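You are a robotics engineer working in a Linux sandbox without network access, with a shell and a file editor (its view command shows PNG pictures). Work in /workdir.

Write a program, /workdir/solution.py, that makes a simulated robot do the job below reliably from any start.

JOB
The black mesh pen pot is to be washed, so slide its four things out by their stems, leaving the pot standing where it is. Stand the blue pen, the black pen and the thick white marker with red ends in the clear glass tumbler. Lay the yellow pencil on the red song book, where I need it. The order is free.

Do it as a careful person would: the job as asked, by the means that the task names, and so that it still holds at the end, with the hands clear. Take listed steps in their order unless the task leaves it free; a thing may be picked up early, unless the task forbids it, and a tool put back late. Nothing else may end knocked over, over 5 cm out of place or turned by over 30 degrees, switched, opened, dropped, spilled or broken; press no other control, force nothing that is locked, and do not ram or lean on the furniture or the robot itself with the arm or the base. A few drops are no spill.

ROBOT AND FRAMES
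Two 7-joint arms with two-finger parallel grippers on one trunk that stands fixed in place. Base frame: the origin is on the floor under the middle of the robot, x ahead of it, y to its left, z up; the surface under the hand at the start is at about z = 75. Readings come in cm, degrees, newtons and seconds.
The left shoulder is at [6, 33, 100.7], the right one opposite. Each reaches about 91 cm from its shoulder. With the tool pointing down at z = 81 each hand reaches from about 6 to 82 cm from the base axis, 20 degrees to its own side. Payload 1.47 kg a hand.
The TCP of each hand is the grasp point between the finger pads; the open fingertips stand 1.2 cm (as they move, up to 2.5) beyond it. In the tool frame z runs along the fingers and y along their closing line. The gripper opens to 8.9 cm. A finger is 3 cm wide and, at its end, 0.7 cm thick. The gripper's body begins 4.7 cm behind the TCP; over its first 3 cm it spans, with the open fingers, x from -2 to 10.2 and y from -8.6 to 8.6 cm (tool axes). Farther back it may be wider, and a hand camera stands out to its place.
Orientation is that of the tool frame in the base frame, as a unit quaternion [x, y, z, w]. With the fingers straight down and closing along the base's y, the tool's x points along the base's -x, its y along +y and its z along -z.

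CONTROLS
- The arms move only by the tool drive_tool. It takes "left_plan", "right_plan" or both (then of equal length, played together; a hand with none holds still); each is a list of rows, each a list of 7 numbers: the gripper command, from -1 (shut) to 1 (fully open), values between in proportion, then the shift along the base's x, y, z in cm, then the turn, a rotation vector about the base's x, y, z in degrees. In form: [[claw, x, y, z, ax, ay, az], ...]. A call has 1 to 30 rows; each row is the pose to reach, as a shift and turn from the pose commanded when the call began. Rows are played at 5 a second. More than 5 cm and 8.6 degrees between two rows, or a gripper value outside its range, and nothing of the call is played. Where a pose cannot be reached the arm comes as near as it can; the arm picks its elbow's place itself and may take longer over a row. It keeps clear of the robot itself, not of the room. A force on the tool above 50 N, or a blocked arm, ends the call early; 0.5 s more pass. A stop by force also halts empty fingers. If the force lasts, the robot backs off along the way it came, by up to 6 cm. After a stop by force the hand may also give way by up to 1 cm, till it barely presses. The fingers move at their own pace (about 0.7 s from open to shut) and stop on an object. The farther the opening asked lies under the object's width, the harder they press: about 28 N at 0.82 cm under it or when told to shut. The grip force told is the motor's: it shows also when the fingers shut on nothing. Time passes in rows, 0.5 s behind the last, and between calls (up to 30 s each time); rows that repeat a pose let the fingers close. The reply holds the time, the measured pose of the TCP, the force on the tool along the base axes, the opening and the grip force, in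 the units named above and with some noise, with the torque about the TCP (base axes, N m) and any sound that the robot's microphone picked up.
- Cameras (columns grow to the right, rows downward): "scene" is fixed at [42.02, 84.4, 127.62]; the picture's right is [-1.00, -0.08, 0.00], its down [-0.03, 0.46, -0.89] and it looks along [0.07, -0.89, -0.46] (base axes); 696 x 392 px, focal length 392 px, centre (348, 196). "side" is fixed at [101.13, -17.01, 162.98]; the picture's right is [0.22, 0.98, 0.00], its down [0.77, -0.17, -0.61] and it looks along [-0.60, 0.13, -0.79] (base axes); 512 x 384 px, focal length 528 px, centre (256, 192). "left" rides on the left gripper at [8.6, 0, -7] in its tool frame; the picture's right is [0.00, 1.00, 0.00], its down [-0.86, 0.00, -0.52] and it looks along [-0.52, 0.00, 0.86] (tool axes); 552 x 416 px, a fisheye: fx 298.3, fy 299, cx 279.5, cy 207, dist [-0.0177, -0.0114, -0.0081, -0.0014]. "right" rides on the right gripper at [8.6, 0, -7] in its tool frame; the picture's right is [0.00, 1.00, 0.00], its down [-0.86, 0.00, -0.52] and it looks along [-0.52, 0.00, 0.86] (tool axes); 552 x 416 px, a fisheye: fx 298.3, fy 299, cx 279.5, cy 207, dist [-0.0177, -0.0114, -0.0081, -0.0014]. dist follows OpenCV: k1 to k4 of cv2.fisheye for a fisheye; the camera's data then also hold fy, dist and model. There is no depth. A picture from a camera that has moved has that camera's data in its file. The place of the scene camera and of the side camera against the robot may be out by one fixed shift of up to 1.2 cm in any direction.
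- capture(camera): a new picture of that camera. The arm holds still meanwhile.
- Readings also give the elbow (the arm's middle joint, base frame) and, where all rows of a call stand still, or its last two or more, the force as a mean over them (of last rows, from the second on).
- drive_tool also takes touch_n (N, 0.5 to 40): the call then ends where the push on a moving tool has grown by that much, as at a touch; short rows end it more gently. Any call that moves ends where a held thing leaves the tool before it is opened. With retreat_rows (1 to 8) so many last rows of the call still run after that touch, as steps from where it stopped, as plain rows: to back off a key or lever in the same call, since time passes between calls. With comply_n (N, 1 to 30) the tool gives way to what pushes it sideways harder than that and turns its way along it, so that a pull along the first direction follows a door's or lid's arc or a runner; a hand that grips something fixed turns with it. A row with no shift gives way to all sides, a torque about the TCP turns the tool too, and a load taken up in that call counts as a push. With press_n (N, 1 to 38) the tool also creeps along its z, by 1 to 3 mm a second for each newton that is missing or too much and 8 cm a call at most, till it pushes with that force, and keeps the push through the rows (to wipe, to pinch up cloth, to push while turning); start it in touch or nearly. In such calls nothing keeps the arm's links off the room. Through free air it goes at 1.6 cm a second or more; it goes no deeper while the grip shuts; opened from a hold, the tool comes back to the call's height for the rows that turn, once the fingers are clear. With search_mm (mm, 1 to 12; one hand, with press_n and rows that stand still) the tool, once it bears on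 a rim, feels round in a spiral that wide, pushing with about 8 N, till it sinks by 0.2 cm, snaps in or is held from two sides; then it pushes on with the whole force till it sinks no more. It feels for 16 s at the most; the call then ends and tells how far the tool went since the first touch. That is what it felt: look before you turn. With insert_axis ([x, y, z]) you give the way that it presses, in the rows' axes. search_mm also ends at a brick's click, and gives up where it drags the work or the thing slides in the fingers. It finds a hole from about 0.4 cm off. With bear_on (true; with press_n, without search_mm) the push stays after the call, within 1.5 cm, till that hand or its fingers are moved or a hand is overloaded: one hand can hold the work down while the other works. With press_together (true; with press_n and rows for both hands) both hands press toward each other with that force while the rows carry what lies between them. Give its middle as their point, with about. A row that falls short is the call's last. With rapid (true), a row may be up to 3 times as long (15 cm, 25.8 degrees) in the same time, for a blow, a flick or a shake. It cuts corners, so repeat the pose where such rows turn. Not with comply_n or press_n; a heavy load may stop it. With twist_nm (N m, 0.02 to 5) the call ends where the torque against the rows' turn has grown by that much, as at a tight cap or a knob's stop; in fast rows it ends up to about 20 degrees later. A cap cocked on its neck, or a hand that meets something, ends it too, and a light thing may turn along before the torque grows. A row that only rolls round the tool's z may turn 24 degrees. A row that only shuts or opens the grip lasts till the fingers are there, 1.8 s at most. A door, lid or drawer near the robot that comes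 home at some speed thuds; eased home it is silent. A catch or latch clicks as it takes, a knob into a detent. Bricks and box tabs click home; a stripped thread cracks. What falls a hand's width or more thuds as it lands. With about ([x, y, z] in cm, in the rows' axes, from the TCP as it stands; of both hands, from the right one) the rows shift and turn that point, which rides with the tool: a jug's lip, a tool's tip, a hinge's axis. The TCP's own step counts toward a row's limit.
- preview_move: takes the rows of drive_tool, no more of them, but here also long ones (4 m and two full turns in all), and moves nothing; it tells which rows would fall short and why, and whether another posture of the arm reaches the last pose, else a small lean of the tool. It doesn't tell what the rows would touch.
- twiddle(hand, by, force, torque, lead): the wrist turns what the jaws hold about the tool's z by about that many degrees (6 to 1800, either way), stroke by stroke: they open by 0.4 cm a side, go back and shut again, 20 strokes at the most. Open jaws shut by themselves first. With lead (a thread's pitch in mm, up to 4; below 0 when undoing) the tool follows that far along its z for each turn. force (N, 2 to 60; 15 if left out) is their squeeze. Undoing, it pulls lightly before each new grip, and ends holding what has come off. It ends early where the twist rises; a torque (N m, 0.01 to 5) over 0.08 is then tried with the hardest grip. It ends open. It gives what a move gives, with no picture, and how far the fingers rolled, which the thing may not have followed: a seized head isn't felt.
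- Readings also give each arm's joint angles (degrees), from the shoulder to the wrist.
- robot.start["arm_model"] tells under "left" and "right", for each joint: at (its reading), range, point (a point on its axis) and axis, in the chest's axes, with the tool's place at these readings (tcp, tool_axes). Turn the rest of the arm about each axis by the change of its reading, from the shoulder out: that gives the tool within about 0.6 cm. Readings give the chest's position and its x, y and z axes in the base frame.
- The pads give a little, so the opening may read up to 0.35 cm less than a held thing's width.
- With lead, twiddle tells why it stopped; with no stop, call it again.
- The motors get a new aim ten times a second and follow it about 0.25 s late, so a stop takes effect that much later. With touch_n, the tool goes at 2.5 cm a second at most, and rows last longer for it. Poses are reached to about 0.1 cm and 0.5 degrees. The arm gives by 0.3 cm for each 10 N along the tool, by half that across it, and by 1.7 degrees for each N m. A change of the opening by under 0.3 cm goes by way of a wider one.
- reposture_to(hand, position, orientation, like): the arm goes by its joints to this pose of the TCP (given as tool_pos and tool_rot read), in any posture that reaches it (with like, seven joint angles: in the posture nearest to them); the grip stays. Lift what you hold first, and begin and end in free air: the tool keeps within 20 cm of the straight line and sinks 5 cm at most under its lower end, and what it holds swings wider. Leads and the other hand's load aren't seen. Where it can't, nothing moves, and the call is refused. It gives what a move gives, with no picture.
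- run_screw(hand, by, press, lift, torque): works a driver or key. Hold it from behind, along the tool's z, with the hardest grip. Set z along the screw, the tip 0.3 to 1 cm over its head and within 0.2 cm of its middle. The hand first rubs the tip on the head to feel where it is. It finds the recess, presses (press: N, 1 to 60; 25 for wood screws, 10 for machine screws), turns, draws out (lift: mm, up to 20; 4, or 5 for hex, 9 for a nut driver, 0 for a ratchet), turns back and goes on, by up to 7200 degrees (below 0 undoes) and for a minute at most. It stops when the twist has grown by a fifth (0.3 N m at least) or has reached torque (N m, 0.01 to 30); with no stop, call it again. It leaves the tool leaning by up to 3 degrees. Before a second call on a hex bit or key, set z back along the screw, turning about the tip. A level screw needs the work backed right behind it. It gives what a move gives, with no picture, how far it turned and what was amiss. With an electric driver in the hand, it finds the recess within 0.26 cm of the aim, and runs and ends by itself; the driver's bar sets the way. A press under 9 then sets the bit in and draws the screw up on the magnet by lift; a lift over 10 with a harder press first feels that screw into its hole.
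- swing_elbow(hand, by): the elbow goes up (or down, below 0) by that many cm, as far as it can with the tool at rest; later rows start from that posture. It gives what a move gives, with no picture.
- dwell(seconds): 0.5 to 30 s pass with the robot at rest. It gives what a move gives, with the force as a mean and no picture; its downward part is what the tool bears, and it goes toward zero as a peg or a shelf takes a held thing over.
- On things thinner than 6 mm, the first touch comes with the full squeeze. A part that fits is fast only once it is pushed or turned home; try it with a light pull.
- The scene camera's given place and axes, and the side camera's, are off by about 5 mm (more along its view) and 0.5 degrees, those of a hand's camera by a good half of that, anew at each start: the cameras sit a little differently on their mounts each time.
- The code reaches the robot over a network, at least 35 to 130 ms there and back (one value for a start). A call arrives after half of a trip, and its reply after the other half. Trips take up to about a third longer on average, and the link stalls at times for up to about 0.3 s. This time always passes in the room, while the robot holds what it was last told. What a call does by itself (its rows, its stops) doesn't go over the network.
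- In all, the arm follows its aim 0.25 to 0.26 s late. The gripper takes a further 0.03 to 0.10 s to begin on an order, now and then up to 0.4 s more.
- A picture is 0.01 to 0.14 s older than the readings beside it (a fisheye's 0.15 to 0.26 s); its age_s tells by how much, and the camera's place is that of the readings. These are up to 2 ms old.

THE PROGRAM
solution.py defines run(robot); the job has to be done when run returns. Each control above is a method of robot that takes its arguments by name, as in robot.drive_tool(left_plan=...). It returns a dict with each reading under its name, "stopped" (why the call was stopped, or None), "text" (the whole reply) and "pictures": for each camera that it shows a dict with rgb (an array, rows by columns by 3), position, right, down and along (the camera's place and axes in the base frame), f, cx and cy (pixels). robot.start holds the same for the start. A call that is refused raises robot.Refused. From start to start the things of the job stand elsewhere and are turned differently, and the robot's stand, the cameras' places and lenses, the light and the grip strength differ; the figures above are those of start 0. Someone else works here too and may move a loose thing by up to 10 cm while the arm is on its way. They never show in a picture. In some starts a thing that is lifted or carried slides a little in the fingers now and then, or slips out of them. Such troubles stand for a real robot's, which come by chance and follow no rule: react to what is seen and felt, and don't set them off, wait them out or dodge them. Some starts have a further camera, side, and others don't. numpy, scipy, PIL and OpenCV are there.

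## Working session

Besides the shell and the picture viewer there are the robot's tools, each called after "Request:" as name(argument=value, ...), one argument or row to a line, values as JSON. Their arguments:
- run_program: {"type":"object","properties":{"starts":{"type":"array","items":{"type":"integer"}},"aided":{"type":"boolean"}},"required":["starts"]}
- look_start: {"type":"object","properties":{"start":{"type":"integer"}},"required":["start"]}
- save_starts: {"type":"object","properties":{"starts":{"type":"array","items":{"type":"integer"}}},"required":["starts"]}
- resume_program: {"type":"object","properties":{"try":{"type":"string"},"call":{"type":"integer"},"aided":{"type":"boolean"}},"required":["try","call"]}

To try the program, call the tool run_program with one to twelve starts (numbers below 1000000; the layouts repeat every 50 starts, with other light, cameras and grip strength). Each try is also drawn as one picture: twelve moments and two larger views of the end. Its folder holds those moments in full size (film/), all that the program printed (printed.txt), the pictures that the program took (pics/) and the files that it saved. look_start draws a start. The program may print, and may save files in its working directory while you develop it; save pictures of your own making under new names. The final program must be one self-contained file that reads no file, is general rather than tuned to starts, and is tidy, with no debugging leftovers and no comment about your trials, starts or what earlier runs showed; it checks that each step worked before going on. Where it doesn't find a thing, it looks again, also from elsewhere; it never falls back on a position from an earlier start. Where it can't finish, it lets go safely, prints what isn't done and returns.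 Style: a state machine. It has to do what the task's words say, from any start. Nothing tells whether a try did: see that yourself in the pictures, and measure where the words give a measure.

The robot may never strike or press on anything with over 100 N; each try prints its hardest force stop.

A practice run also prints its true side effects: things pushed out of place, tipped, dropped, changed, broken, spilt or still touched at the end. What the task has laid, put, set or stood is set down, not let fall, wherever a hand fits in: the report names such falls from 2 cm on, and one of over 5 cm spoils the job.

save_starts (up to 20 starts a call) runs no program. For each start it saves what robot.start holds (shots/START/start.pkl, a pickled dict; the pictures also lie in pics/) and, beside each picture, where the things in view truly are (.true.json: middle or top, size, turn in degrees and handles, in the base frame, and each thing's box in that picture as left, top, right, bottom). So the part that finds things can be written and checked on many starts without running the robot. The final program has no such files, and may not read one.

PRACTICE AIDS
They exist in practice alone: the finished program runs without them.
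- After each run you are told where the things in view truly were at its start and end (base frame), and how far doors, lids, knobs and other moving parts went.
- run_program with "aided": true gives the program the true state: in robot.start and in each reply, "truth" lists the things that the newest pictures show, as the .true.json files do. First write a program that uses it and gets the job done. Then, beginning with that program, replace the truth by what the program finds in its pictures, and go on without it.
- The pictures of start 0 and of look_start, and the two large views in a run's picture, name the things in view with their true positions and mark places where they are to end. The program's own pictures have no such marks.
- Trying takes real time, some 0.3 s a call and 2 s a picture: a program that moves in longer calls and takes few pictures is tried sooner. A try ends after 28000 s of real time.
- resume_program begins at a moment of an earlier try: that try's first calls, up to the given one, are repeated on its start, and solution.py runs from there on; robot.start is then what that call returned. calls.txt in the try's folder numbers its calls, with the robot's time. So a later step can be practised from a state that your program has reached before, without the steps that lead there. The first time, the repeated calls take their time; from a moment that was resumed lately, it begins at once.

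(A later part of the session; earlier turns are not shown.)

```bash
class World:
    """What the robot knows of the desk."""

    def __init__(self):
        self.pot = self.tumbler = self.book = None
        self.rods = {}
        self.clutter = np.zeros((0, 4))

    def obstacles(self, around, without=None):
        """The spheres near these points that stand for everything but the given kind of rod."""
        things = [self.pot, self.tumbler] + [rod for kind, rod in self.rods.items() if kind is not without]
        balls = np.vstack([thing.balls() for thing in things if thing] + [self.clutter])
        near = ((balls[:, :3] > around.min(0) - 24) & (balls[:, :3] < around.max(0) + 24)).all(1)
        return np.vstack([balls[near], [0, 0, 0, 0]])

    def ground(self, points):
        if self.book is None:
            return np.full(points.shape[:-1], DESK)
        return np.where(self.book.inset(points) > -0.3, Book.top, DESK)

    def headroom(self, p, R, boxes):
        """How far the gripper stays above the desk and the book in each pose."""
        corners = p[:, None] + box_corners(boxes).reshape(-1, 3) @ R.transpose(0, 2, 1)
        return (corners[..., 2] - self.ground(corners)).min(1)

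    def cup_of(self, rod):
        return next((cup for cup in (self.pot, self.tumbler) if cup.holds(rod)), None)


def gripper_gap(p, R, boxes, balls):
    """The least distance between the gripper's boxes and the spheres in each pose."""
    local = ((balls[:, :3] - p[:, None]) @ R).astype(np.float32)
    local[..., 1] = np.abs(local[..., 1])
    gaps = [np.linalg.norm(np.maximum(np.maximum(low - local, local - high), 0), axis=-1)
            for low, high in boxes.astype(np.float32)]
    return (np.min(gaps, axis=0) - balls[:, 3]).min(1)


def rod_gap(kind, ends, axes, balls):
    """The least distance between a rod and the spheres for each of its places."""
    offsets = balls[:, :3] - ends[:, None]
    along = np.clip(rotate(offsets, axes), kind.radius / 2, kind.length - kind.radius / 2)
    apart = np.linalg.norm(offsets - along[..., None] * axes[:, None], axis=-1)
    return (apart - balls[:, 3]).min(1) - kind.radius


def free_room(hand, world, p, R):
    """The least distance of the gripper, and of what it holds, from everything else."""
    boxes = gripper_boxes(max(hand.opening, hand.asked_opening))
    balls = world.obstacles(p)
    room = np.minimum(gripper_gap(p, R, boxes, balls), world.headroom(p, R, boxes))
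    if hand.held is not None:
        kind, ends, axes = hand.held.kind, p + R @ hand.held.end, R @ hand.held.axis
        lowest = np.minimum(ends[:, 2], ends[:, 2] + kind.length * axes[:, 2])
        room = np.min([room, rod_gap(kind, ends, axes, balls), lowest - Book.top], axis=0)
    return room


def plan_route(hand, world, pose, joints):
    """Poses that lead to a goal: the joints turn evenly, and the tool rises over what is between."""
    start = hand.upright_joints()
    count = int(max(np.abs(joints - start).max() / 6, np.linalg.norm(pose[0] - hand.pose[0]) / 2)) + 2
    part = np.linspace(0, 1, count)[:, None]
    seeds = start + part * (joints - start)
    p, R, _ = hand.arm.forward(seeds)
    p += (1 - part) * (hand.pose[0] - p[0]) + part * (pose[0] - p[-1])
    R[0], R[-1] = hand.pose[1], pose[1]
    needed = min(2.0, 0.85 * free_room(hand, world, p[[0, -1]], R[[0, -1]]).min())
    inward = -heading(hand.arm.bearing(p)) * np.sin(np.pi * part)
    best_room, best = 0.2, None
    for rise, pull in sorted(product((0, 2, 4, 7, 11, 16), (0, 5, 10)), key=sum):
        level = np.maximum(p[:, 2], min(p[0, 2], p[-1, 2]) + rise)
        way = np.column_stack([(p + pull * inward)[:, :2], level])
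        room = free_room(hand, world, way, R).min()
        if room > best_room and hand.arm.solve(way, R, seeds)[1].min() > -18:
            best_room, best = room, list(zip(way, R))[0 if rise else 1:] + ([pose] if rise else [])
        if best and best_room >= needed:
            break
    trace('   route', count, 'rise', rise, pull, 'room %.1f needed %.1f' % (best_room, needed), pose[0], joints.round())
    return best


def plan_view(hand, world, target, bearing, pitch, distance):
    """A free and reachable pose that looks at the target about so, and its joint angles."""
    options = list(product((0, 4, 8, 13), (0, -9, 9, -17), (0, 12, -12)))
    options.sort(key=lambda o: o[0] / 4 + abs(o[1]) / 9 + abs(o[2]) / 11)
    R = np.array([tool_axes(bearing + swing, CAMERA_PITCH - pitch - dip) for _, dip, swing in options])
    back = distance + np.array([option[0] for option in options])
    p = target - rotate(R, back[:, None] * CAMERA_LOOKS + CAMERA_AT)
    joints, margin = hand.arm.solve(p, R)
    fit = np.flatnonzero((margin > 0) & (free_room(hand, world, p, R) > 2.5))
    return ((p[fit[0]], R[fit[0]]), joints[fit[0]]) if len(fit) else None


def tool_about(direction, roll, slant):
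    """Tool axes whose fingers shut across a rod, rolled round it and slanted from its direction."""
    level = np.cross(UP, direction)
    level = unit(np.where(np.linalg.norm(level, axis=-1, keepdims=True) < 1e-3, [0, 1, 0], level))
    closing = rotate(turn(roll[:, None] * direction), level)
    along = rotate(turn(-slant[:, None] * closing), direction)
    return np.stack([np.cross(closing, along), closing, along], -1)


@dataclass
class Move:
    """A planned grasp or set-down: the pose at the thing, and the free pose to come from."""
    pose: tuple
    ready: tuple
    joints: np.ndarray
    opening: float
    lift: np.ndarray = None


def best_reachable(arm, p, R, shifts, scores, count=1):
    """The best trials whose poses are reached both in place and at each shift from it."""
    picks = np.argsort(-scores)[:700]
    picks = picks[np.isfinite(scores[picks])]
    if not len(picks):
        return []
    joints, margin = arm.solve(p[picks], R[picks])
    shifted = [arm.solve((p + shift)[picks], R[picks], joints) for shift in shifts]
    margin = np.min([margin] + [solved[1] for solved in shifted], axis=0)
    total = scores[picks] + 0.05 * np.minimum(margin, 20)
    order = [i for i in np.argsort(-total) if margin[i] > -5][:count]
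    return [(picks[i], shifted[0][0][i]) for i in order]


def grasp_trials(rod, standing):
    """Rows of (from which end, roll, slant, distance from that end, place across the pads)."""
    if standing:
        ends, rolls = [float(rod.axis[2] > 0)], range(0, 360, 15)
        if rod.kind.goal == "book":
            return product(ends, rolls, (-60, 45, 55, 65, 75), (2.5, 3.5, 4.5, 5.5), (-0.5, 0, 0.5))
        return product(ends, rolls, (-30, -15, 0, 12, 24, 36, 50), (1.0, 1.5, 2.0, 2.5), (-0.6, 0, 0.6))
    distances = (3.5, 5, 7, 8.5) if rod.kind.goal == "book" else (2.0, 2.7, 3.4)
    return product((0, 1), (0, 180), (-90, -82, -74, 74, 82, 90), distances, (0,))


def plan_grasp(hand, world, rod):
    """The grasp with most room round the fingers and most stem between them, or None."""
    kind, cup = rod.kind, world.cup_of(rod)
    standing = abs(rod.axis[2]) > 0.6
    flipped, roll, slant, distance, across = np.array(list(grasp_trials(rod, standing)), float).T
    direction = rod.axis * (1 - 2 * flipped[:, None])
    R = tool_about(direction, roll, slant)
    held_at = rod.at(flipped * kind.length) + distance[:, None] * direction
    depth = np.full(len(R), 1.5 if kind.goal == "book" else 1.0)
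    p = held_at - across[:, None] * R[:, :, 0] - depth[:, None] * R[:, :, 2]
    width, tip = 2 * kind.radius, fingertip(2 * kind.radius)
    if not standing:
        sunk = np.maximum(0.12 - world.headroom(p, R, gripper_boxes(width)), 0)
        back = sunk / np.maximum(-R[:, 2, 2], 0.3)
        p, depth = p - back[:, None] * R[:, :, 2], depth + back

    balls, own = world.obstacles(p, without=kind), rod.balls()
    approach = -6.0 * R[:, :, 2]
    openings = (width + 2.0, width + 1.2)
    rooms = [np.min([gripper_gap(p, R, gripper_boxes(opening, width), balls),
                     gripper_gap(p + approach / 2, R, gripper_boxes(opening), balls),
                     gripper_gap(p + approach, R, gripper_boxes(opening), balls),
                     np.full(len(p), (opening - width) / 2)], axis=0) for opening in openings]
    room = np.max(rooms, axis=0)
    sine, cosine = np.sin(np.radians(slant)), np.cos(np.radians(slant))
    overlap = np.minimum((tip - depth) / (cosine + 1e-3), (1.5 - across * np.sign(sine)) / (np.abs(sine) + 1e-3))
    scores = (3.0 * room + 0.8 * np.minimum(distance + overlap, 5.0) - 0.4 * np.abs(across)
              - 0.6 * (slant < 0) - 0.5 * flipped + (0 if standing else 4.0 * (tip - depth)))
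    scores -= 0.02 * np.abs(np.abs(slant) - (65 if kind.goal == "book" else 15)) * standing
    unfit = ((room < 0.05) | (depth > tip + 0.05) | (R[:, 2, 2] > -0.1)
             | (gripper_gap(p, R, gripper_boxes(width)[3:], own) < 0)
             | (world.headroom(p, R, gripper_boxes(openings[0])) < 0.05))
    scores[unfit] = -np.inf

    rise = cup.rim + 2.2 - rod.foot[2] if cup else 9.0
    lifts = [rise * UP]
    if cup:
        lifts.insert(0, rise * rod.axis / rod.axis[2])
    for lift in lifts:
        for i, joints in best_reachable(hand.arm, p, R, (approach, lift), scores, count=25):
            if plan_set_down(hand, world, rod.in_tool((p[i], R[i])), getattr(world, kind.goal)):
                trace('grasp', kind.name, 'roll %d slant %d dist %.1f across %.1f depth %.2f room %.2f' % (roll[i], slant[i], distance[i], across[i], depth[i], room[i]), p[i], R[i][:, 2], joints.round(), lift)
                opening = openings[int(rooms[1][i] > rooms[0][i] + 0.1)]
                return Move((p[i], R[i]), (p[i] + approach[i], R[i]), joints, opening, lift)
    trace('no grasp', kind.name, 'best', scores.max(), room.max())
    return None


def leaning_places(cup, kind):
    """Feet and downward directions for a rod that leans outward, just short of the cup's rim."""
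    bearing, inset = np.array(list(product(range(0, 360, 15), (0.65, 1.4, 2.2)))).T
    outward = heading(bearing)
    feet = cup.point(cup.floor) + (cup.floor_radius - kind.radius - inset)[:, None] * outward
    at_rim = cup.point(cup.rim) + (cup.rim_radius - kind.radius - 0.5) * outward
    return feet, unit(feet - at_rim), -0.4 * inset


def lying_places(book, kind):
    """Far ends and directions for a rod across the middle of the book, dipping to that end."""
    skew, flip = np.array(list(product(range(-50, 51, 10), (0, 180)))).T
    direction = unit(heading(book.yaw + skew + flip) - 0.04 * UP)
    far_ends = book.point(book.top + kind.radius) + direction * [1, 1, 0] * kind.length / 2
    return far_ends, direction, -0.015 * np.abs(skew)


def plan_set_down(hand, world, held, goal):
    """How to lower a rod, given in tool axes, into a cup or onto the book; or None."""
    kind, on_book = held.kind, isinstance(goal, Book)
    tips = held.ends
    near, far = tips[np.argsort(np.linalg.norm(tips, axis=1))]
    pointing = unit(far - near)
    feet, directions, liking = lying_places(goal, kind) if on_book else leaning_places(goal, kind)

    others = [rod for other, rod in world.rods.items() if other is not kind]
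    rod_balls = np.vstack([rod.balls() for rod in others] + [[0, 0, 0, 0]])
    fit = np.min([rod_gap(kind, feet + rise * UP, -directions, rod_balls) for rise in range(0, 14, 2)], axis=0)
    liking = liking + 3.0 * np.minimum(fit, 1.0) - 0.4 * np.clip(fit - 1.0, 0, 2) * (not on_book)
    places = np.argsort(-liking)[:24]
    rolls = (0.0, 180.0) if on_book else np.arange(0.0, 360, 15)
    place, roll = np.repeat(places, len(rolls)), np.tile(rolls, len(places))
    across = unit([0, 1, 0] - pointing[1] * pointing)
    in_tool = np.column_stack([np.cross(across, pointing), across, pointing])
    R = tool_about(directions[place], roll, np.zeros(len(roll))) @ in_tool.T
    p = feet[place] - R @ far

    opening = 2 * kind.radius + 1.6
    boxes, balls = gripper_boxes(opening, 0), world.obstacles(p, without=kind)
    p += np.maximum(-world.headroom(p, R, boxes[:1]), 0)[:, None] * UP
    room = np.min([gripper_gap(p + shift, R, boxes, balls) for shift in (0, 3 * UP, -4 * R[:, :, 2])], axis=0)
    scores = liking[place] + 2.0 * np.minimum(room, 1.2)
    scores[(room < 0.1) | (R[:, 2, 2] > 0.1) | (world.headroom(p, R, boxes[3:]) < 1)] = -np.inf
    hover = (12.0 if on_book else goal.rim - goal.floor + 3.0) * UP
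    for i, joints in best_reachable(hand.arm, p, R, (hover,), scores):
        trace('set down', kind.name, goal.name, 'fit %.2f room %.2f' % (fit[place[i]], room[i]), 'foot', feet[place[i]], directions[place[i]], 'z', R[i][:, 2], joints.round())
        return Move((p[i], R[i]), (p[i] + hover, R[i]), joints, opening)
    return None


E
cat > src/d_job.py <<'E'
# ---------------------------------------------------------------- the job

class State(Enum):
    SURVEY = auto()
    CHOOSE = auto()
    LOCATE = auto()
    SEARCH = auto()
    GRASP = auto()
    DRAW_OUT = auto()
    CARRY = auto()
    SET_DOWN = auto()
    RELEASE = auto()
    VERIFY = auto()
    LET_GO = auto()
    FINISH = auto()
    DONE = auto()


class Job:
    """The state machine. Each state is the method of its name and returns the next state."""

    MAX_ATTEMPTS = 6
    MAX_APPROACHES = 6
    SURE = {MARKER: 0.3, BLUE_PEN: 0.2, BLACK_PEN: 0.15, PENCIL: 0.2}

    def __init__(self, robot):
        self.robot = robot
        self.hands = [Hand(robot, "left"), Hand(robot, "right")]
        self.world = World()
        self.attempts = Counter()
        self.approaches = 0
        self.hand = self.hands[0]
        self.kind = self.goal = self.move = None

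    def run(self):
        state = State.SURVEY
        while state is not State.DONE:
            trace('##', state.name, self.kind and self.kind.name)
            state = getattr(self, state.name.lower())()

    # ---- moving and looking

    def travel(self, hand, pose, joints):
        """Take the hand through free air to a pose; true if it got there."""
        way = plan_route(hand, self.world, pose, joints)
        return way is not None and hand.drive(way, step=3.0 if hand.held is None else 2.2, settle=1)

    def park(self, hand):
        if not hand.parked:
            side = -hand.arm.mirror
            pose = np.array([36.0, 38 * side, 110.0]), tool_axes(45 * side, 0)
            hand.parked = self.travel(hand, pose, hand.arm.solve(pose[0][None], pose[1][None])[0][0])

    def use(self, hand):
        """Make this the working hand, with the other one out of its way."""
        for other in self.hands:
            if other is not hand:
                self.park(other)
        self.hand = hand

    def hand_for(self, thing):
        """The hand on the side of the pot where this thing is."""
        return self.hands[int(thing.centre[1] < self.world.pot.centre[1])]

    def look_at(self, target, swings, pitch=50, distance=25):
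        """Pictures of a point from several sides, given as angles from the arm's own bearing."""
        hand, views = self.hand, []
        if hand.held is None:
            hand.asked_opening = FULL_OPENING
            hand.raise_elbow()
        if hand.joints[6] > 0:
            swings = swings[::-1]
        for swing in swings:
            bearing = hand.arm.bearing(target) + hand.arm.mirror * swing
            planned = plan_view(hand, self.world, target, bearing, pitch, distance)
            if planned and self.travel(hand, *planned):
                views.append(hand.look())
        hand.learn_mount(views)
        return views

    def overview(self, reach=52.0, spread=(34, 10)):
        """Pictures of the whole desk from high above, by both hands."""
        views = []
        for hand in self.hands:
            self.use(hand)
            for y in spread:
                views += self.look_at(np.array([reach, -hand.arm.mirror * y, DESK]), (-30,), 72, 42)
        return views

    def sight(self, views, thing, near=None, not_at=()):
        """Find the pot, the tumbler or the book in these pictures and note where it is."""
        if not views:
            return None
        if thing.name == Book.name:
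            found = find_book(views, near)
        else:
            other = self.world.tumbler if thing.name == POT.name else self.world.pot
            found = find_cup(views, thing, near, [*not_at] + ([other.centre] if other else []))
        if found:
            before = getattr(self.world, thing.name)
            for rod in self.world.rods.values():
                if before and before.holds(rod):
                    rod.end = rod.end + [*(found.centre - before.centre), 0]
            setattr(self.world, thing.name, found)
        return found

    def inspect(self, thing, kinds):
        """Look closely at a cup or the book and note which of these kinds of rod it holds."""
        on_book = thing.name == Book.name
        for _ in range(3):
            target = thing.point(Book.top if on_book else thing.rim)
            views = self.look_at(target, (-65, -22, 25, 72), *((62, 28) if on_book else ()))
            last, found = self.sight(views[-1:], thing, target), self.sight(views, thing, target)
            if len(views) > 1 and found and np.linalg.norm(found.centre - thing.centre) < 4 and (
                    not last or np.linalg.norm(found.centre - last.centre) < 2):
                break
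            hand = self.hand
            thing = last or found or self.sight(self.overview(), thing) or thing
            self.use(hand)
        else:
            return False
        for kind in kinds:
            if on_book:
                box = found.point(DESK) - [14, 14, 0], found.point(DESK + 4) + [14, 14, 0]
                rod = find_rod(views, kind, *box, lying_about(kind))
            else:
                box = found.point(DESK) - [9, 9, 0], found.point(DESK + 19) + [9, 9, 0]
                rod = find_rod(views, kind, *box, standing_in(found, kind))
            trace_rod('rod in ' + found.name, kind, rod)
            if rod and rod.score > self.SURE[kind] and found.holds(rod):
                self.world.rods[kind] = rod
            elif kind in self.world.rods and found.holds(self.world.rods[kind]):
                del self.world.rods[kind]
        return True

    def inspect_spot(self, point):
        """Look closely for the wanted rod round a point of the desk; true if it is there."""
        point = np.array([*point[:2], DESK])
        views = self.look_at(point, (-65, -22, 25, 72), 62, 26)
        if len(views) < 2:
            return False
        rod = find_rod(views, self.kind, point - [14, 14, 0], point + [14, 14, 13], lying_about(self.kind))
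        trace_rod('rod on desk', self.kind, rod)
        if rod and rod.score > self.SURE[self.kind] + 0.12:
            self.world.rods[self.kind] = rod
            return True
        return False

    def is_placed(self, kind):
        rod, goal = self.world.rods.get(kind), getattr(self.world, kind.goal)
        return rod is not None and goal is not None and goal.holds(rod)

    def kinds_in(self, thing):
        """The wanted kind and those that are believed to be in or on this thing."""
        return [kind for kind in KINDS
                if kind is self.kind or (kind in self.world.rods and thing.holds(self.world.rods[kind]))]

    def lost(self):
        """The rod has left the fingers: rise clear of wherever it fell, and look for it."""
        print(f"The {self.kind.name} slipped out of the fingers.")
        self.hand.shift(max(0.0, DESK + 23 - self.hand.pose[0][2]) * UP)
        return State.SEARCH

    # ---- the states

    def survey(self):
        """Find the pot, the tumbler and the book, looking again from elsewhere if need be."""
        for hand in self.hands:
            self.park(hand)
        world, views = self.world, []
        for reach, spread in ((52, (34, 10)), (60, (44, 22, 0)), (44, (46, 24, 2))):
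            views = self.overview(reach, spread)
            for thing in (POT, TUMBLER, Book):
                if getattr(world, thing.name) is None:
                    self.sight(views, thing)
            if world.pot and world.tumbler and world.book:
                world.clutter = find_clutter(views, world)
                trace('clutter', len(world.clutter), world.clutter[:, :2].round()[:len(world.clutter) // 2:8].tolist())
                return State.CHOOSE
        return State.FINISH

    def choose(self):
        """Take the next rod that is not in its place, the one least often tried first."""
        left = [kind for kind in KINDS if not self.is_placed(kind) and self.attempts[kind] < self.MAX_ATTEMPTS]
        if not left:
            return State.FINISH
        self.kind = min(left, key=lambda kind: self.attempts[kind] // 2)
        self.attempts[self.kind] += 1
        self.use(self.hand_for(getattr(self.world, self.kind.goal)))
        return State.LOCATE

    def locate(self):
        """Measure the wanted rod where it was last seen, at first in the pot."""
        world = self.world
        rod = world.rods.get(self.kind)
        cup = world.pot if rod is None else world.cup_of(rod)
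        if cup is None:
            del world.rods[self.kind]
            return State.GRASP if self.inspect_spot(rod.middle) else State.SEARCH
        unplaced = [kind for kind in KINDS if kind not in world.rods or kind in self.kinds_in(cup)]
        if not self.inspect(cup, unplaced):
            return State.CHOOSE
        return State.GRASP if self.kind in world.rods else State.SEARCH

    def search(self):
        """Look for a rod that is not where it should be: on the desk, then in both cups."""
        world, kind, hand = self.world, self.kind, self.hand
        views = self.overview()
        self.use(hand)
        rod = find_rod(views, kind, np.array([*WORK_AREA[0], DESK + kind.radius]),
                       np.array([*WORK_AREA[1], Book.top + 1]), lying_about(kind))
        trace_rod('overview', kind, rod)
        if rod and rod.score > 0.08 and self.inspect_spot(rod.middle):
            return State.CHOOSE
        for cup in (world.pot, world.tumbler):
            if self.inspect(cup, self.kinds_in(cup)) and kind in world.rods:
                break
        return State.CHOOSE

    def grasp(self):
        """Come up to the stem, see that it is still there, and shut the fingers on it."""
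        hand, world, kind = self.hand, self.world, self.kind
        rod = world.rods[kind]
        self.move = move = plan_grasp(hand, world, rod)
        if move is None:
            return State.CHOOSE
        hand.raise_elbow()
        hand.asked_opening = move.opening
        if not self.travel(hand, move.ready, move.joints):
            return State.CHOOSE
        view, cup = hand.look(), world.cup_of(rod)
        trace('   ready score %.2f' % rod_scores([view], kind, rod.end[None], rod.axis[None])[0])
        if cup:
            seen = find_cup([view], cup, cup.centre)
            if seen and np.linalg.norm(seen.centre - cup.centre) > 1.2:
                self.sight([view], cup, cup.centre)
                return State.CHOOSE
        arrived = hand.drive([move.pose], step=0.4, touch_n=4)
        if arrived or np.linalg.norm(hand.pose[0] - move.pose[0]) < 0.5:
            hand.grip(0.0)
            trace('   shut', hand.opening, hand.pose[0] - move.pose[0])
            if -0.5 < hand.opening - 2 * kind.radius < 0.45:
                hand.held = world.rods.pop(kind).in_tool(hand.pose)
                hand.held.end[1] = hand.held.axis[1] = 0
                return State.DRAW_OUT
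            hand.grip(move.opening)
        hand.drive([move.ready], step=1.0)
        return State.CHOOSE

    def draw_out(self):
        """Slide the rod out along its own line until its foot is over the rim."""
        self.hand.shift(self.move.lift, step=1.2, settle=1)
        if not self.hand.still_holds():
            return self.lost()
        self.goal, self.approaches = self.kind.goal, 0
        self.measure_held(self.hand.look())
        return State.CARRY

    def measure_held(self, view):
        """See whether the rod has slid along its length in the fingers."""
        hand = self.hand
        guess = hand.held.in_base(hand.pose)
        slides = np.arange(-2, 5, 0.1)
        scores = rod_scores([view], self.kind, guess.at(slides), np.tile(guess.axis, (len(slides), 1)))
        trace('   held slide %.1f score %.2f at0 %.2f' % (slides[scores.argmax()], scores.max(), scores[20]), 'w', hand.opening)
        trace_rod('   held', self.kind, guess)

    def carry(self):
        """Bring the rod over its goal, and aim anew until the goal is seen where it was aimed."""
        hand = self.hand
        goal = getattr(self.world, self.goal)
        self.approaches += 1
        self.move = move = plan_set_down(hand, self.world, hand.held, goal)
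        if move is None or self.approaches > self.MAX_APPROACHES:
            return State.LET_GO
        arrived = self.travel(hand, move.ready, move.joints)
        if not hand.still_holds():
            return self.lost()
        view = hand.look()
        self.measure_held(view)
        seen = self.sight([view], goal, goal.centre)
        if not arrived or not seen or np.linalg.norm(seen.centre - goal.centre) > 1.5:
            return State.CARRY
        self.move = replace(move, pose=(move.pose[0] + [*(seen.centre - goal.centre), 0], move.pose[1]))
        return State.SET_DOWN

    def set_down(self):
        """Lower the rod until it is felt to bear, at about the height where it should."""
        hand, (p, R) = self.hand, self.move.pose
        over = p + (self.move.ready[0][2] - p[2]) * UP
        if hand.drive([(over, R), (p + 2 * UP, R)], step=0.5, touch_n=4):
            hand.drive([(p - 1.5 * UP, R)], step=0.2, touch_n=2.5)
        trace('   set', hand.stopped, hand.pose[0] - p, 'w', hand.opening)
        if not hand.still_holds():
            return self.lost()
        if hand.stopped and hand.pose[0][2] - p[2] < 2.5:
            return State.RELEASE
        hand.drive([(over, R)], step=1.2)
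        return State.CARRY if hand.still_holds() else self.lost()

    def release(self):
        hand = self.hand
        self.world.rods[self.kind] = hand.held.in_base(hand.pose)
        hand.held = None
        hand.grip(self.move.opening)
        hand.shift(-4.5 * hand.pose[1][:, 2], step=1.0)
        hand.shift(4 * UP, step=2.0)
        return State.VERIFY

    def verify(self):
        goal = getattr(self.world, self.goal)
        self.inspect(goal, self.kinds_in(goal))
        return State.CHOOSE if self.kind in self.world.rods else State.SEARCH

    def let_go(self):
        """The goal cannot be served: stand the rod back in the pot, or set it down where it is."""
        hand = self.hand
        if self.goal != POT.name:
            self.goal, self.approaches = POT.name, 0
            return State.CARRY
        hand.shift((DESK - hand.pose[0][2]) * UP, step=0.5, touch_n=3)
        hand.held = None
        hand.grip(4.0)
        hand.shift(15 * UP)
        return State.CHOOSE

    def finish(self):
        for hand in self.hands:
            self.park(hand)
        undone = [kind for kind in KINDS if not self.is_placed(kind)]
        for kind in undone:
            print(f"Not done: the {kind.name} was not brought to the {kind.goal}.")
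        if not undone:
            print("Done: the three pens stand in the tumbler and the pencil lies on the book.")
        return State.DONE


def run(robot):
    Job(robot).run()
E
cat > src/z_dev.py <<'E'


# ================================================================ development harness
import pickle as _pickle, time as _time
np.set_printoptions(precision=2, suppress=True, linewidth=250)
_F = open('trace.txt', 'w'); _TRUTH = {}; _LOG = []; _NOW = [0.0, 0]
def trace(*a): print('[%5.1f %3d]' % tuple(_NOW), *a, file=_F, flush=True)
def trace_rod(tag, kind, rod):
    if rod is None: return trace(tag, kind.name, None)
    name = {'marker': 'marker pen', 'pencil': 'pencil'}.get(kind.name, 'pen')
    c = [t for t in _TRUTH.get('now', []) if t['name'] == name]
    e = ''
    if c:
        t = min(c, key=lambda t: np.linalg.norm(t['centre'] - rod.middle))
        e = 'ERR %s true z %s yaw %s tilt %s' % (rod.middle - t['centre'], t['foot_top_z'], t['yaw'], t['tilt'])
    trace(tag, kind.name, 'score %.2f' % rod.score, 'mid', rod.middle, 'axis', rod.axis, e)
class _Spy:
    def __init__(self, robot): self._r = robot; self.start = robot.start; self.Refused = robot.Refused; self._seen = {}
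    def __getattr__(self, name):
        def call(**kw):
            r = getattr(self._r, name)(**kw)
            _NOW[1] += 1; _NOW[0] = r.get('time', _NOW[0])
            if 'truth' in r and name == 'capture':
                _TRUTH['now'] = r['truth']
                for t in r['truth']:
                    if t['name'] in ('tumbler', 'song book', 'pen pot'):
                        old = self._seen.get(t['name'])
                        if old is None or np.linalg.norm(np.array(old) - t['centre']) > 0.25:
                            trace('TRUE', t['name'], old, '->', t['centre'], t['yaw']); self._seen[t['name']] = t['centre']
            if name == 'capture':
                _LOG.append((_NOW[1], kw['camera'], dict(r['pictures'][kw['camera']], rgb=cv2.imencode('.png', r['pictures'][kw['camera']]['rgb'])[1]), r.get('truth'), self._last))
            else:
                self._last = {k: v for k, v in r.items() if k not in ('pictures', 'truth', 'text')}
                extra = [l for l in r['text'].split('\n') if not l.startswith(('left', 'right', 'chest', 'time'))]
                if extra: trace('   says', extra)
            return r
        return call
_run = run
def run(robot):
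    t = _time.process_time()
    try: _run(_Spy(robot))
    finally:
        trace('cpu', _time.process_time() - t); _pickle.dump(_LOG, open('log.pkl', 'wb'))
E
cat > build.py <<'E'
import sys,re
src=''.join(open(f'src/{n}.py').read() for n in ('a_base','b_see','c_move','d_job'))
if sys.argv[1]=='dev': src+=open('src/z_dev.py').read()
else: src=''.join(l for l in src.splitlines(True) if not re.match(r'\s*trace(_rod)?\(',l) and not l.rstrip().endswith('#dev'))
compile(src,'solution.py','exec')
open(sys.argv[2] if len(sys.argv)>2 else 'solution.py','w').write(src)
E
python3 build.py dev
```

```text
(no output)
```

Request:
run_program(
  starts=[0],
  aided=true,
)

```text
start 0: the program ran to its end; ended at 368 s after 151 calls; force stops 0; side effects: none; picture: runs/006_start0/film.png
truly, at the start (base frame, cm): pencil middle [62.8, 3.4, 83.9], turned 151.0 degrees; song book middle [48.2, 27.4, 75.7], turned -52.0 degrees; pen middle [59.9, 2.2, 82.5], turned 92.0 degrees; tumbler middle [56.1, -29.0, 79.6], turned 59.0 degrees; marker pen middle [60.2, 6.6, 82.1], turned 17.0 degrees; pen middle [62.5, 6.3, 82.5], turned -154.0 degrees; pen pot middle [60.0, 5.0, 79.9], turned -90.0 degrees; top c key middle [71.5, 36.6, 81.0], turned to -0.0 degrees (shut 0.0, open 3.0); highest b key middle [70.7, 38.7, 81.0], turned to -0.0 degrees (shut 0.0, open 3.0); highest a key middle [70.6, 41.2, 81.0], turned to -0.0 degrees (shut 0.0, open 3.0)
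truly, at the end (base frame, cm): pencil middle [48.6, 27.6, 76.8], turned -124.0 degrees; song book middle [48.2, 27.4, 75.7], turned -52.0 degrees; pen middle [54.4, -26.5, 83.2], turned -59.0 degrees; tumbler middle [56.1, -29.0, 79.6], turned 59.0 degrees; marker pen middle [56.3, -31.6, 82.9], turned 107.0 degrees; pen middle [59.1, -28.4, 83.1], turned -173.0 degrees
truly, parts that move: top c key turns from 0 (shut) to 3 (open) degrees: -0 at the start, -0 to -0 on the way, -0 at the end; highest b key turns from 0 (shut) to 3 (open) degrees: -0 at the start, -0 to -0 on the way, -0 at the end; highest a key turns from 0 (shut) to 3 (open) degrees: -0 at the start, -0 to -0 on the way, -0 at the end; highest g key turns from 0 (shut) to 3 (open) degrees: -0 at the start, -0 to -0 on the way, -0 at the end; highest a sharp key turns from 0 (shut) to 3 (open) degrees: -0 at the start, -0 to -0 on the way, -0 at the end; highest f key turns from 0 (shut) to 3 (open) degrees: -0 at the start, -0 to -0 on the way, -0 at the end; highest g sharp key turns from 0 (shut) to 3 (open) degrees: -0 at the start, -0 to -0 on the way, -0 at the end; highest e key turns from 0 (shut) to 3 (open) degrees: -0 at the start, -0 to -0 on the way, -0 at the end
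Done: the three pens stand in the tumbler and the pencil lies on the book.
```

```bash
cd /workdir && wc -l src/*.py && cat src/a_base.py && cat build.py
```

```text
  238 src/a_base.py
  319 src/b_see.py
  385 src/c_move.py
  339 src/d_job.py
   64 src/exp2.py
   69 src/kin.py
   43 src/z_dev.py
 1457 total
"""Empty the pen pot: stand the three pens in the tumbler, lay the pencil on the song book.

Lengths are in cm, angles in degrees and forces in newtons, all in the base frame unless a
name says otherwise. A pose is a pair: the TCP's place and the tool's axes as matrix columns.
"""
from collections import Counter
from dataclasses import dataclass, replace
from enum import Enum, auto
from itertools import combinations, product

import cv2
import numpy as np
from scipy.optimize import least_squares
from scipy.spatial.transform import Rotation

DESK = 75.0
WORK_AREA = np.array([[28.0, -64.0], [84.0, 64.0]])
UP = np.array([0.0, 0.0, 1.0])

TOOL_DOWN = np.diag([-1.0, 1.0, -1.0])
CAMERA_AT = np.array([8.6, 0.0, -7.0])
CAMERA_LOOKS = np.array([-0.517, 0.0, 0.856])
CAMERA_PITCH = 58.9
FULL_OPENING = 8.9

RANDOM = np.random.default_rng(0)


# ---------------------------------------------------------------- geometry

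def unit(v):
    v = np.asarray(v, float)
    return v / (np.linalg.norm(v, axis=-1, keepdims=True) + 1e-12)


def heading(angle):
    """Level unit vectors at these angles from the base's x."""
    a = np.radians(angle)
    return np.stack([np.cos(a), np.sin(a), np.zeros_like(a)], -1)


def turn(vector):
    """Rotation matrices of rotation vectors."""
    vector = np.asarray(vector, float)
    flat = Rotation.from_rotvec(vector.reshape(-1, 3), degrees=True).as_matrix()
    return flat.reshape(vector.shape + (3,))


def turn_between(start, end):
    """Rotation vectors that take the first orientations to the second."""
    delta = end @ np.swapaxes(start, -1, -2)
    flat = Rotation.from_matrix(delta.reshape(-1, 3, 3)).as_rotvec(degrees=True)
    return flat.reshape(delta.shape[:-1])


def rotate(R, v):
    return (R @ np.asarray(v, float)[..., None])[..., 0]


def tool_axes(yaw, tilt):
    """The tool pointing down, tilted towards the heading yaw, with its camera behind it."""
    return turn([0, 0, yaw]) @ turn([0, -tilt, 0]) @ TOOL_DOWN


def grid(low, high, step):
    """Points that fill a box, in an array shaped like the box."""
    ticks = [np.arange(a, b + 1e-6, step) for a, b in zip(low, high)]
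    return np.stack(np.meshgrid(*ticks, indexing="ij"), -1)


def ramp(value, zero, one):
    return np.clip((value - zero) / (one - zero), 0, 1)


def climb(score, start, spread, rounds=14, samples=90):
    """Maximise a vectorised score near a guess; gives the best vector and its score."""
    centre, spread = np.array(start, float), np.array(spread, float)
    best = centre
    for _ in range(rounds):
        trials = centre + RANDOM.normal(size=(samples, len(centre))) * spread
        trials[:2] = best, centre
        scores = score(trials)
        elite = trials[np.argsort(-scores)[:samples // 7]]
        spread = 0.4 * spread + 0.6 * np.sqrt(((elite - centre) ** 2).mean(0))
        best, centre = elite[0], elite.mean(0)
    return best, float(scores.max())


# ---------------------------------------------------------------- the things

@dataclass(frozen=True)
class Kind:
    """A pen or pencil. Its bands are (from, to, colour), measured from its blunt end."""
    name: str
    length: float
    radius: float
    bands: tuple
    goal: str

    @property
    def main_band(self):
        return max(self.bands, key=lambda band: band[1] - band[0])


MARKER = Kind("marker", 13.5, 0.87, ((0, 0.7, "red"), (0.7, 9, "white"), (9, 13, "red")), "tumbler")
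BLUE_PEN = Kind("blue pen", 14.2, 0.5, ((1, 9.3, "blue"),), "tumbler")
BLACK_PEN = Kind("black pen", 14.2, 0.5, ((1, 12.8, "black"),), "tumbler")
PENCIL = Kind("pencil", 17.2, 0.38, ((2.1, 15.6, "yellow"),), "book")
KINDS = (MARKER, BLUE_PEN, BLACK_PEN, PENCIL)


@dataclass
class Rod:
    """Where a pen or pencil is: its blunt end, and the direction from there to its point."""
    kind: Kind
    end: np.ndarray
    axis: np.ndarray
    score: float = 0.0

    def at(self, distance):
        return self.end + np.asarray(distance, float)[..., None] * self.axis

    @property
    def middle(self):
        return self.at(self.kind.length / 2)

    @property
    def ends(self):
        return self.at([0, self.kind.length])

    @property
    def foot(self):
        return min(self.ends, key=lambda point: point[2])

    @property
    def head(self):
        return max(self.ends, key=lambda point: point[2])

    def balls(self):
        """Spheres (x, y, z, radius) that fill the rod."""
        radius = self.kind.radius
        points = self.at(np.linspace(radius / 2, self.kind.length - radius / 2, 24))
        return np.column_stack([points, np.full(len(points), radius + 0.05)])

    def in_tool(self, pose):
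        return replace(self, end=(self.end - pose[0]) @ pose[1], axis=self.axis @ pose[1])

    def in_base(self, pose):
        return replace(self, end=pose[0] + pose[1] @ self.end, axis=pose[1] @ self.axis)


@dataclass
class Cup:
    """The pot or the tumbler: heights of its rim and inner floor, and its radii there."""
    name: str
    rim: float
    floor: float
    rim_radius: float
    floor_radius: float
    centre: np.ndarray = None

    def point(self, z):
        return np.array([*self.centre, z])

    def balls(self):
        """Spheres (x, y, z, radius) that outline the wall."""
        rings = [self.point(self.rim - drop) + self.rim_radius * heading(np.arange(0, 360, step))
                 for drop, step in ((0.05, 9), (2, 20), (4.5, 20), (7, 20))]
        points = np.vstack(rings)
        return np.column_stack([points, np.full(len(points), 0.18)])

    def holds(self, rod):
        foot, head = rod.foot, rod.head
        return (np.linalg.norm(foot[:2] - self.centre) < self.rim_radius
                and foot[2] < self.rim - 4 and head[2] > self.rim)


POT = Cup("pot", DESK + 9.7, DESK + 0.35, 3.9, 3.7)
TUMBLER = Cup("tumbler", DESK + 9.2, DESK + 1.0, 3.92, 2.7)


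@dataclass
class Book:
    """The song book; its yaw is the heading of its long side."""
    centre: np.ndarray
    yaw: float
    name = "book"
    top = DESK + 1.4
    half_size = np.array([10.5, 7.75])

    def point(self, z):
        return np.array([*self.centre, z])

    def inset(self, points):
        """How far inside the cover's edges these points lie, seen from above."""
        local = (points[..., :2] - self.centre) @ turn([0, 0, self.yaw])[:2, :2]
        return (self.half_size - np.abs(local)).min(-1)

    def holds(self, rod):
        return (self.inset(rod.ends).min() > -1 and self.inset(rod.middle) > 2
                and rod.head[2] < self.top + 1.8)


# ---------------------------------------------------------------- the gripper's shape

def fingertip(opening):
    """How far beyond the TCP the fingertips stand; they ride on swinging links."""
    return np.sqrt(5.5 ** 2 - (opening / 2 - 0.9) ** 2) - 3.0


def gripper_boxes(opening, shut_to=None):
    """Low and high corners, in tool axes, of the boxes that fill the gripper's +y half.

    With shut_to they also fill the room that the fingers sweep while they shut so far.
    """
    outer = opening / 2
    inner = outer if shut_to is None else shut_to / 2
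    tip = fingertip(opening)
    return np.array([
        [[-1.55, inner, tip - 2.1], [1.55, outer + 0.75, tip]],
        [[-1.6, inner, tip - 4.2], [1.6, outer + 1.4, tip - 2.1]],
        [[-1.8, inner + 0.2, tip - 5.4], [1.8, outer + 2.6, tip - 4.2]],
        [[-1.8, min(inner + 0.2, 1.2), -8.0], [1.8, outer + 4.2, tip - 5.4]],
        [[-2.3, 0, -7.7], [2.3, 5.2, -4.7]],
        [[-4.0, 0, -26.0], [4.0, 5.6, -7.7]],
        [[-6.6, 0, -13.0], [-3.0, 3.8, -7.7]],
        [[6.6, 0, -11.0], [11.0, 2.2, -5.2]],
        [[3.0, 0, -14.0], [9.0, 1.2, -8.0]],
    ])


def box_corners(boxes):
    """The corners of the gripper's boxes and of their mirror images, box by box."""
    picks = np.array(list(product((0, 1), repeat=3)))
    corners = boxes[:, picks, np.arange(3)]
    return np.concatenate([corners, corners * [1, -1, 1]])


import sys,re
src=''.join(open(f'src/{n}.py').read() for n in ('a_base','b_see','c_move','d_job'))
if sys.argv[1]=='dev': src+=open('src/z_dev.py').read()
else: src=''.join(l for l in src.splitlines(True) if not re.match(r'\s*trace(_rod)?\(',l) and not l.rstrip().endswith('#dev'))
compile(src,'solution.py','exec')
open(sys.argv[2] if len(sys.argv)>2 else 'solution.py','w').write(src)
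```

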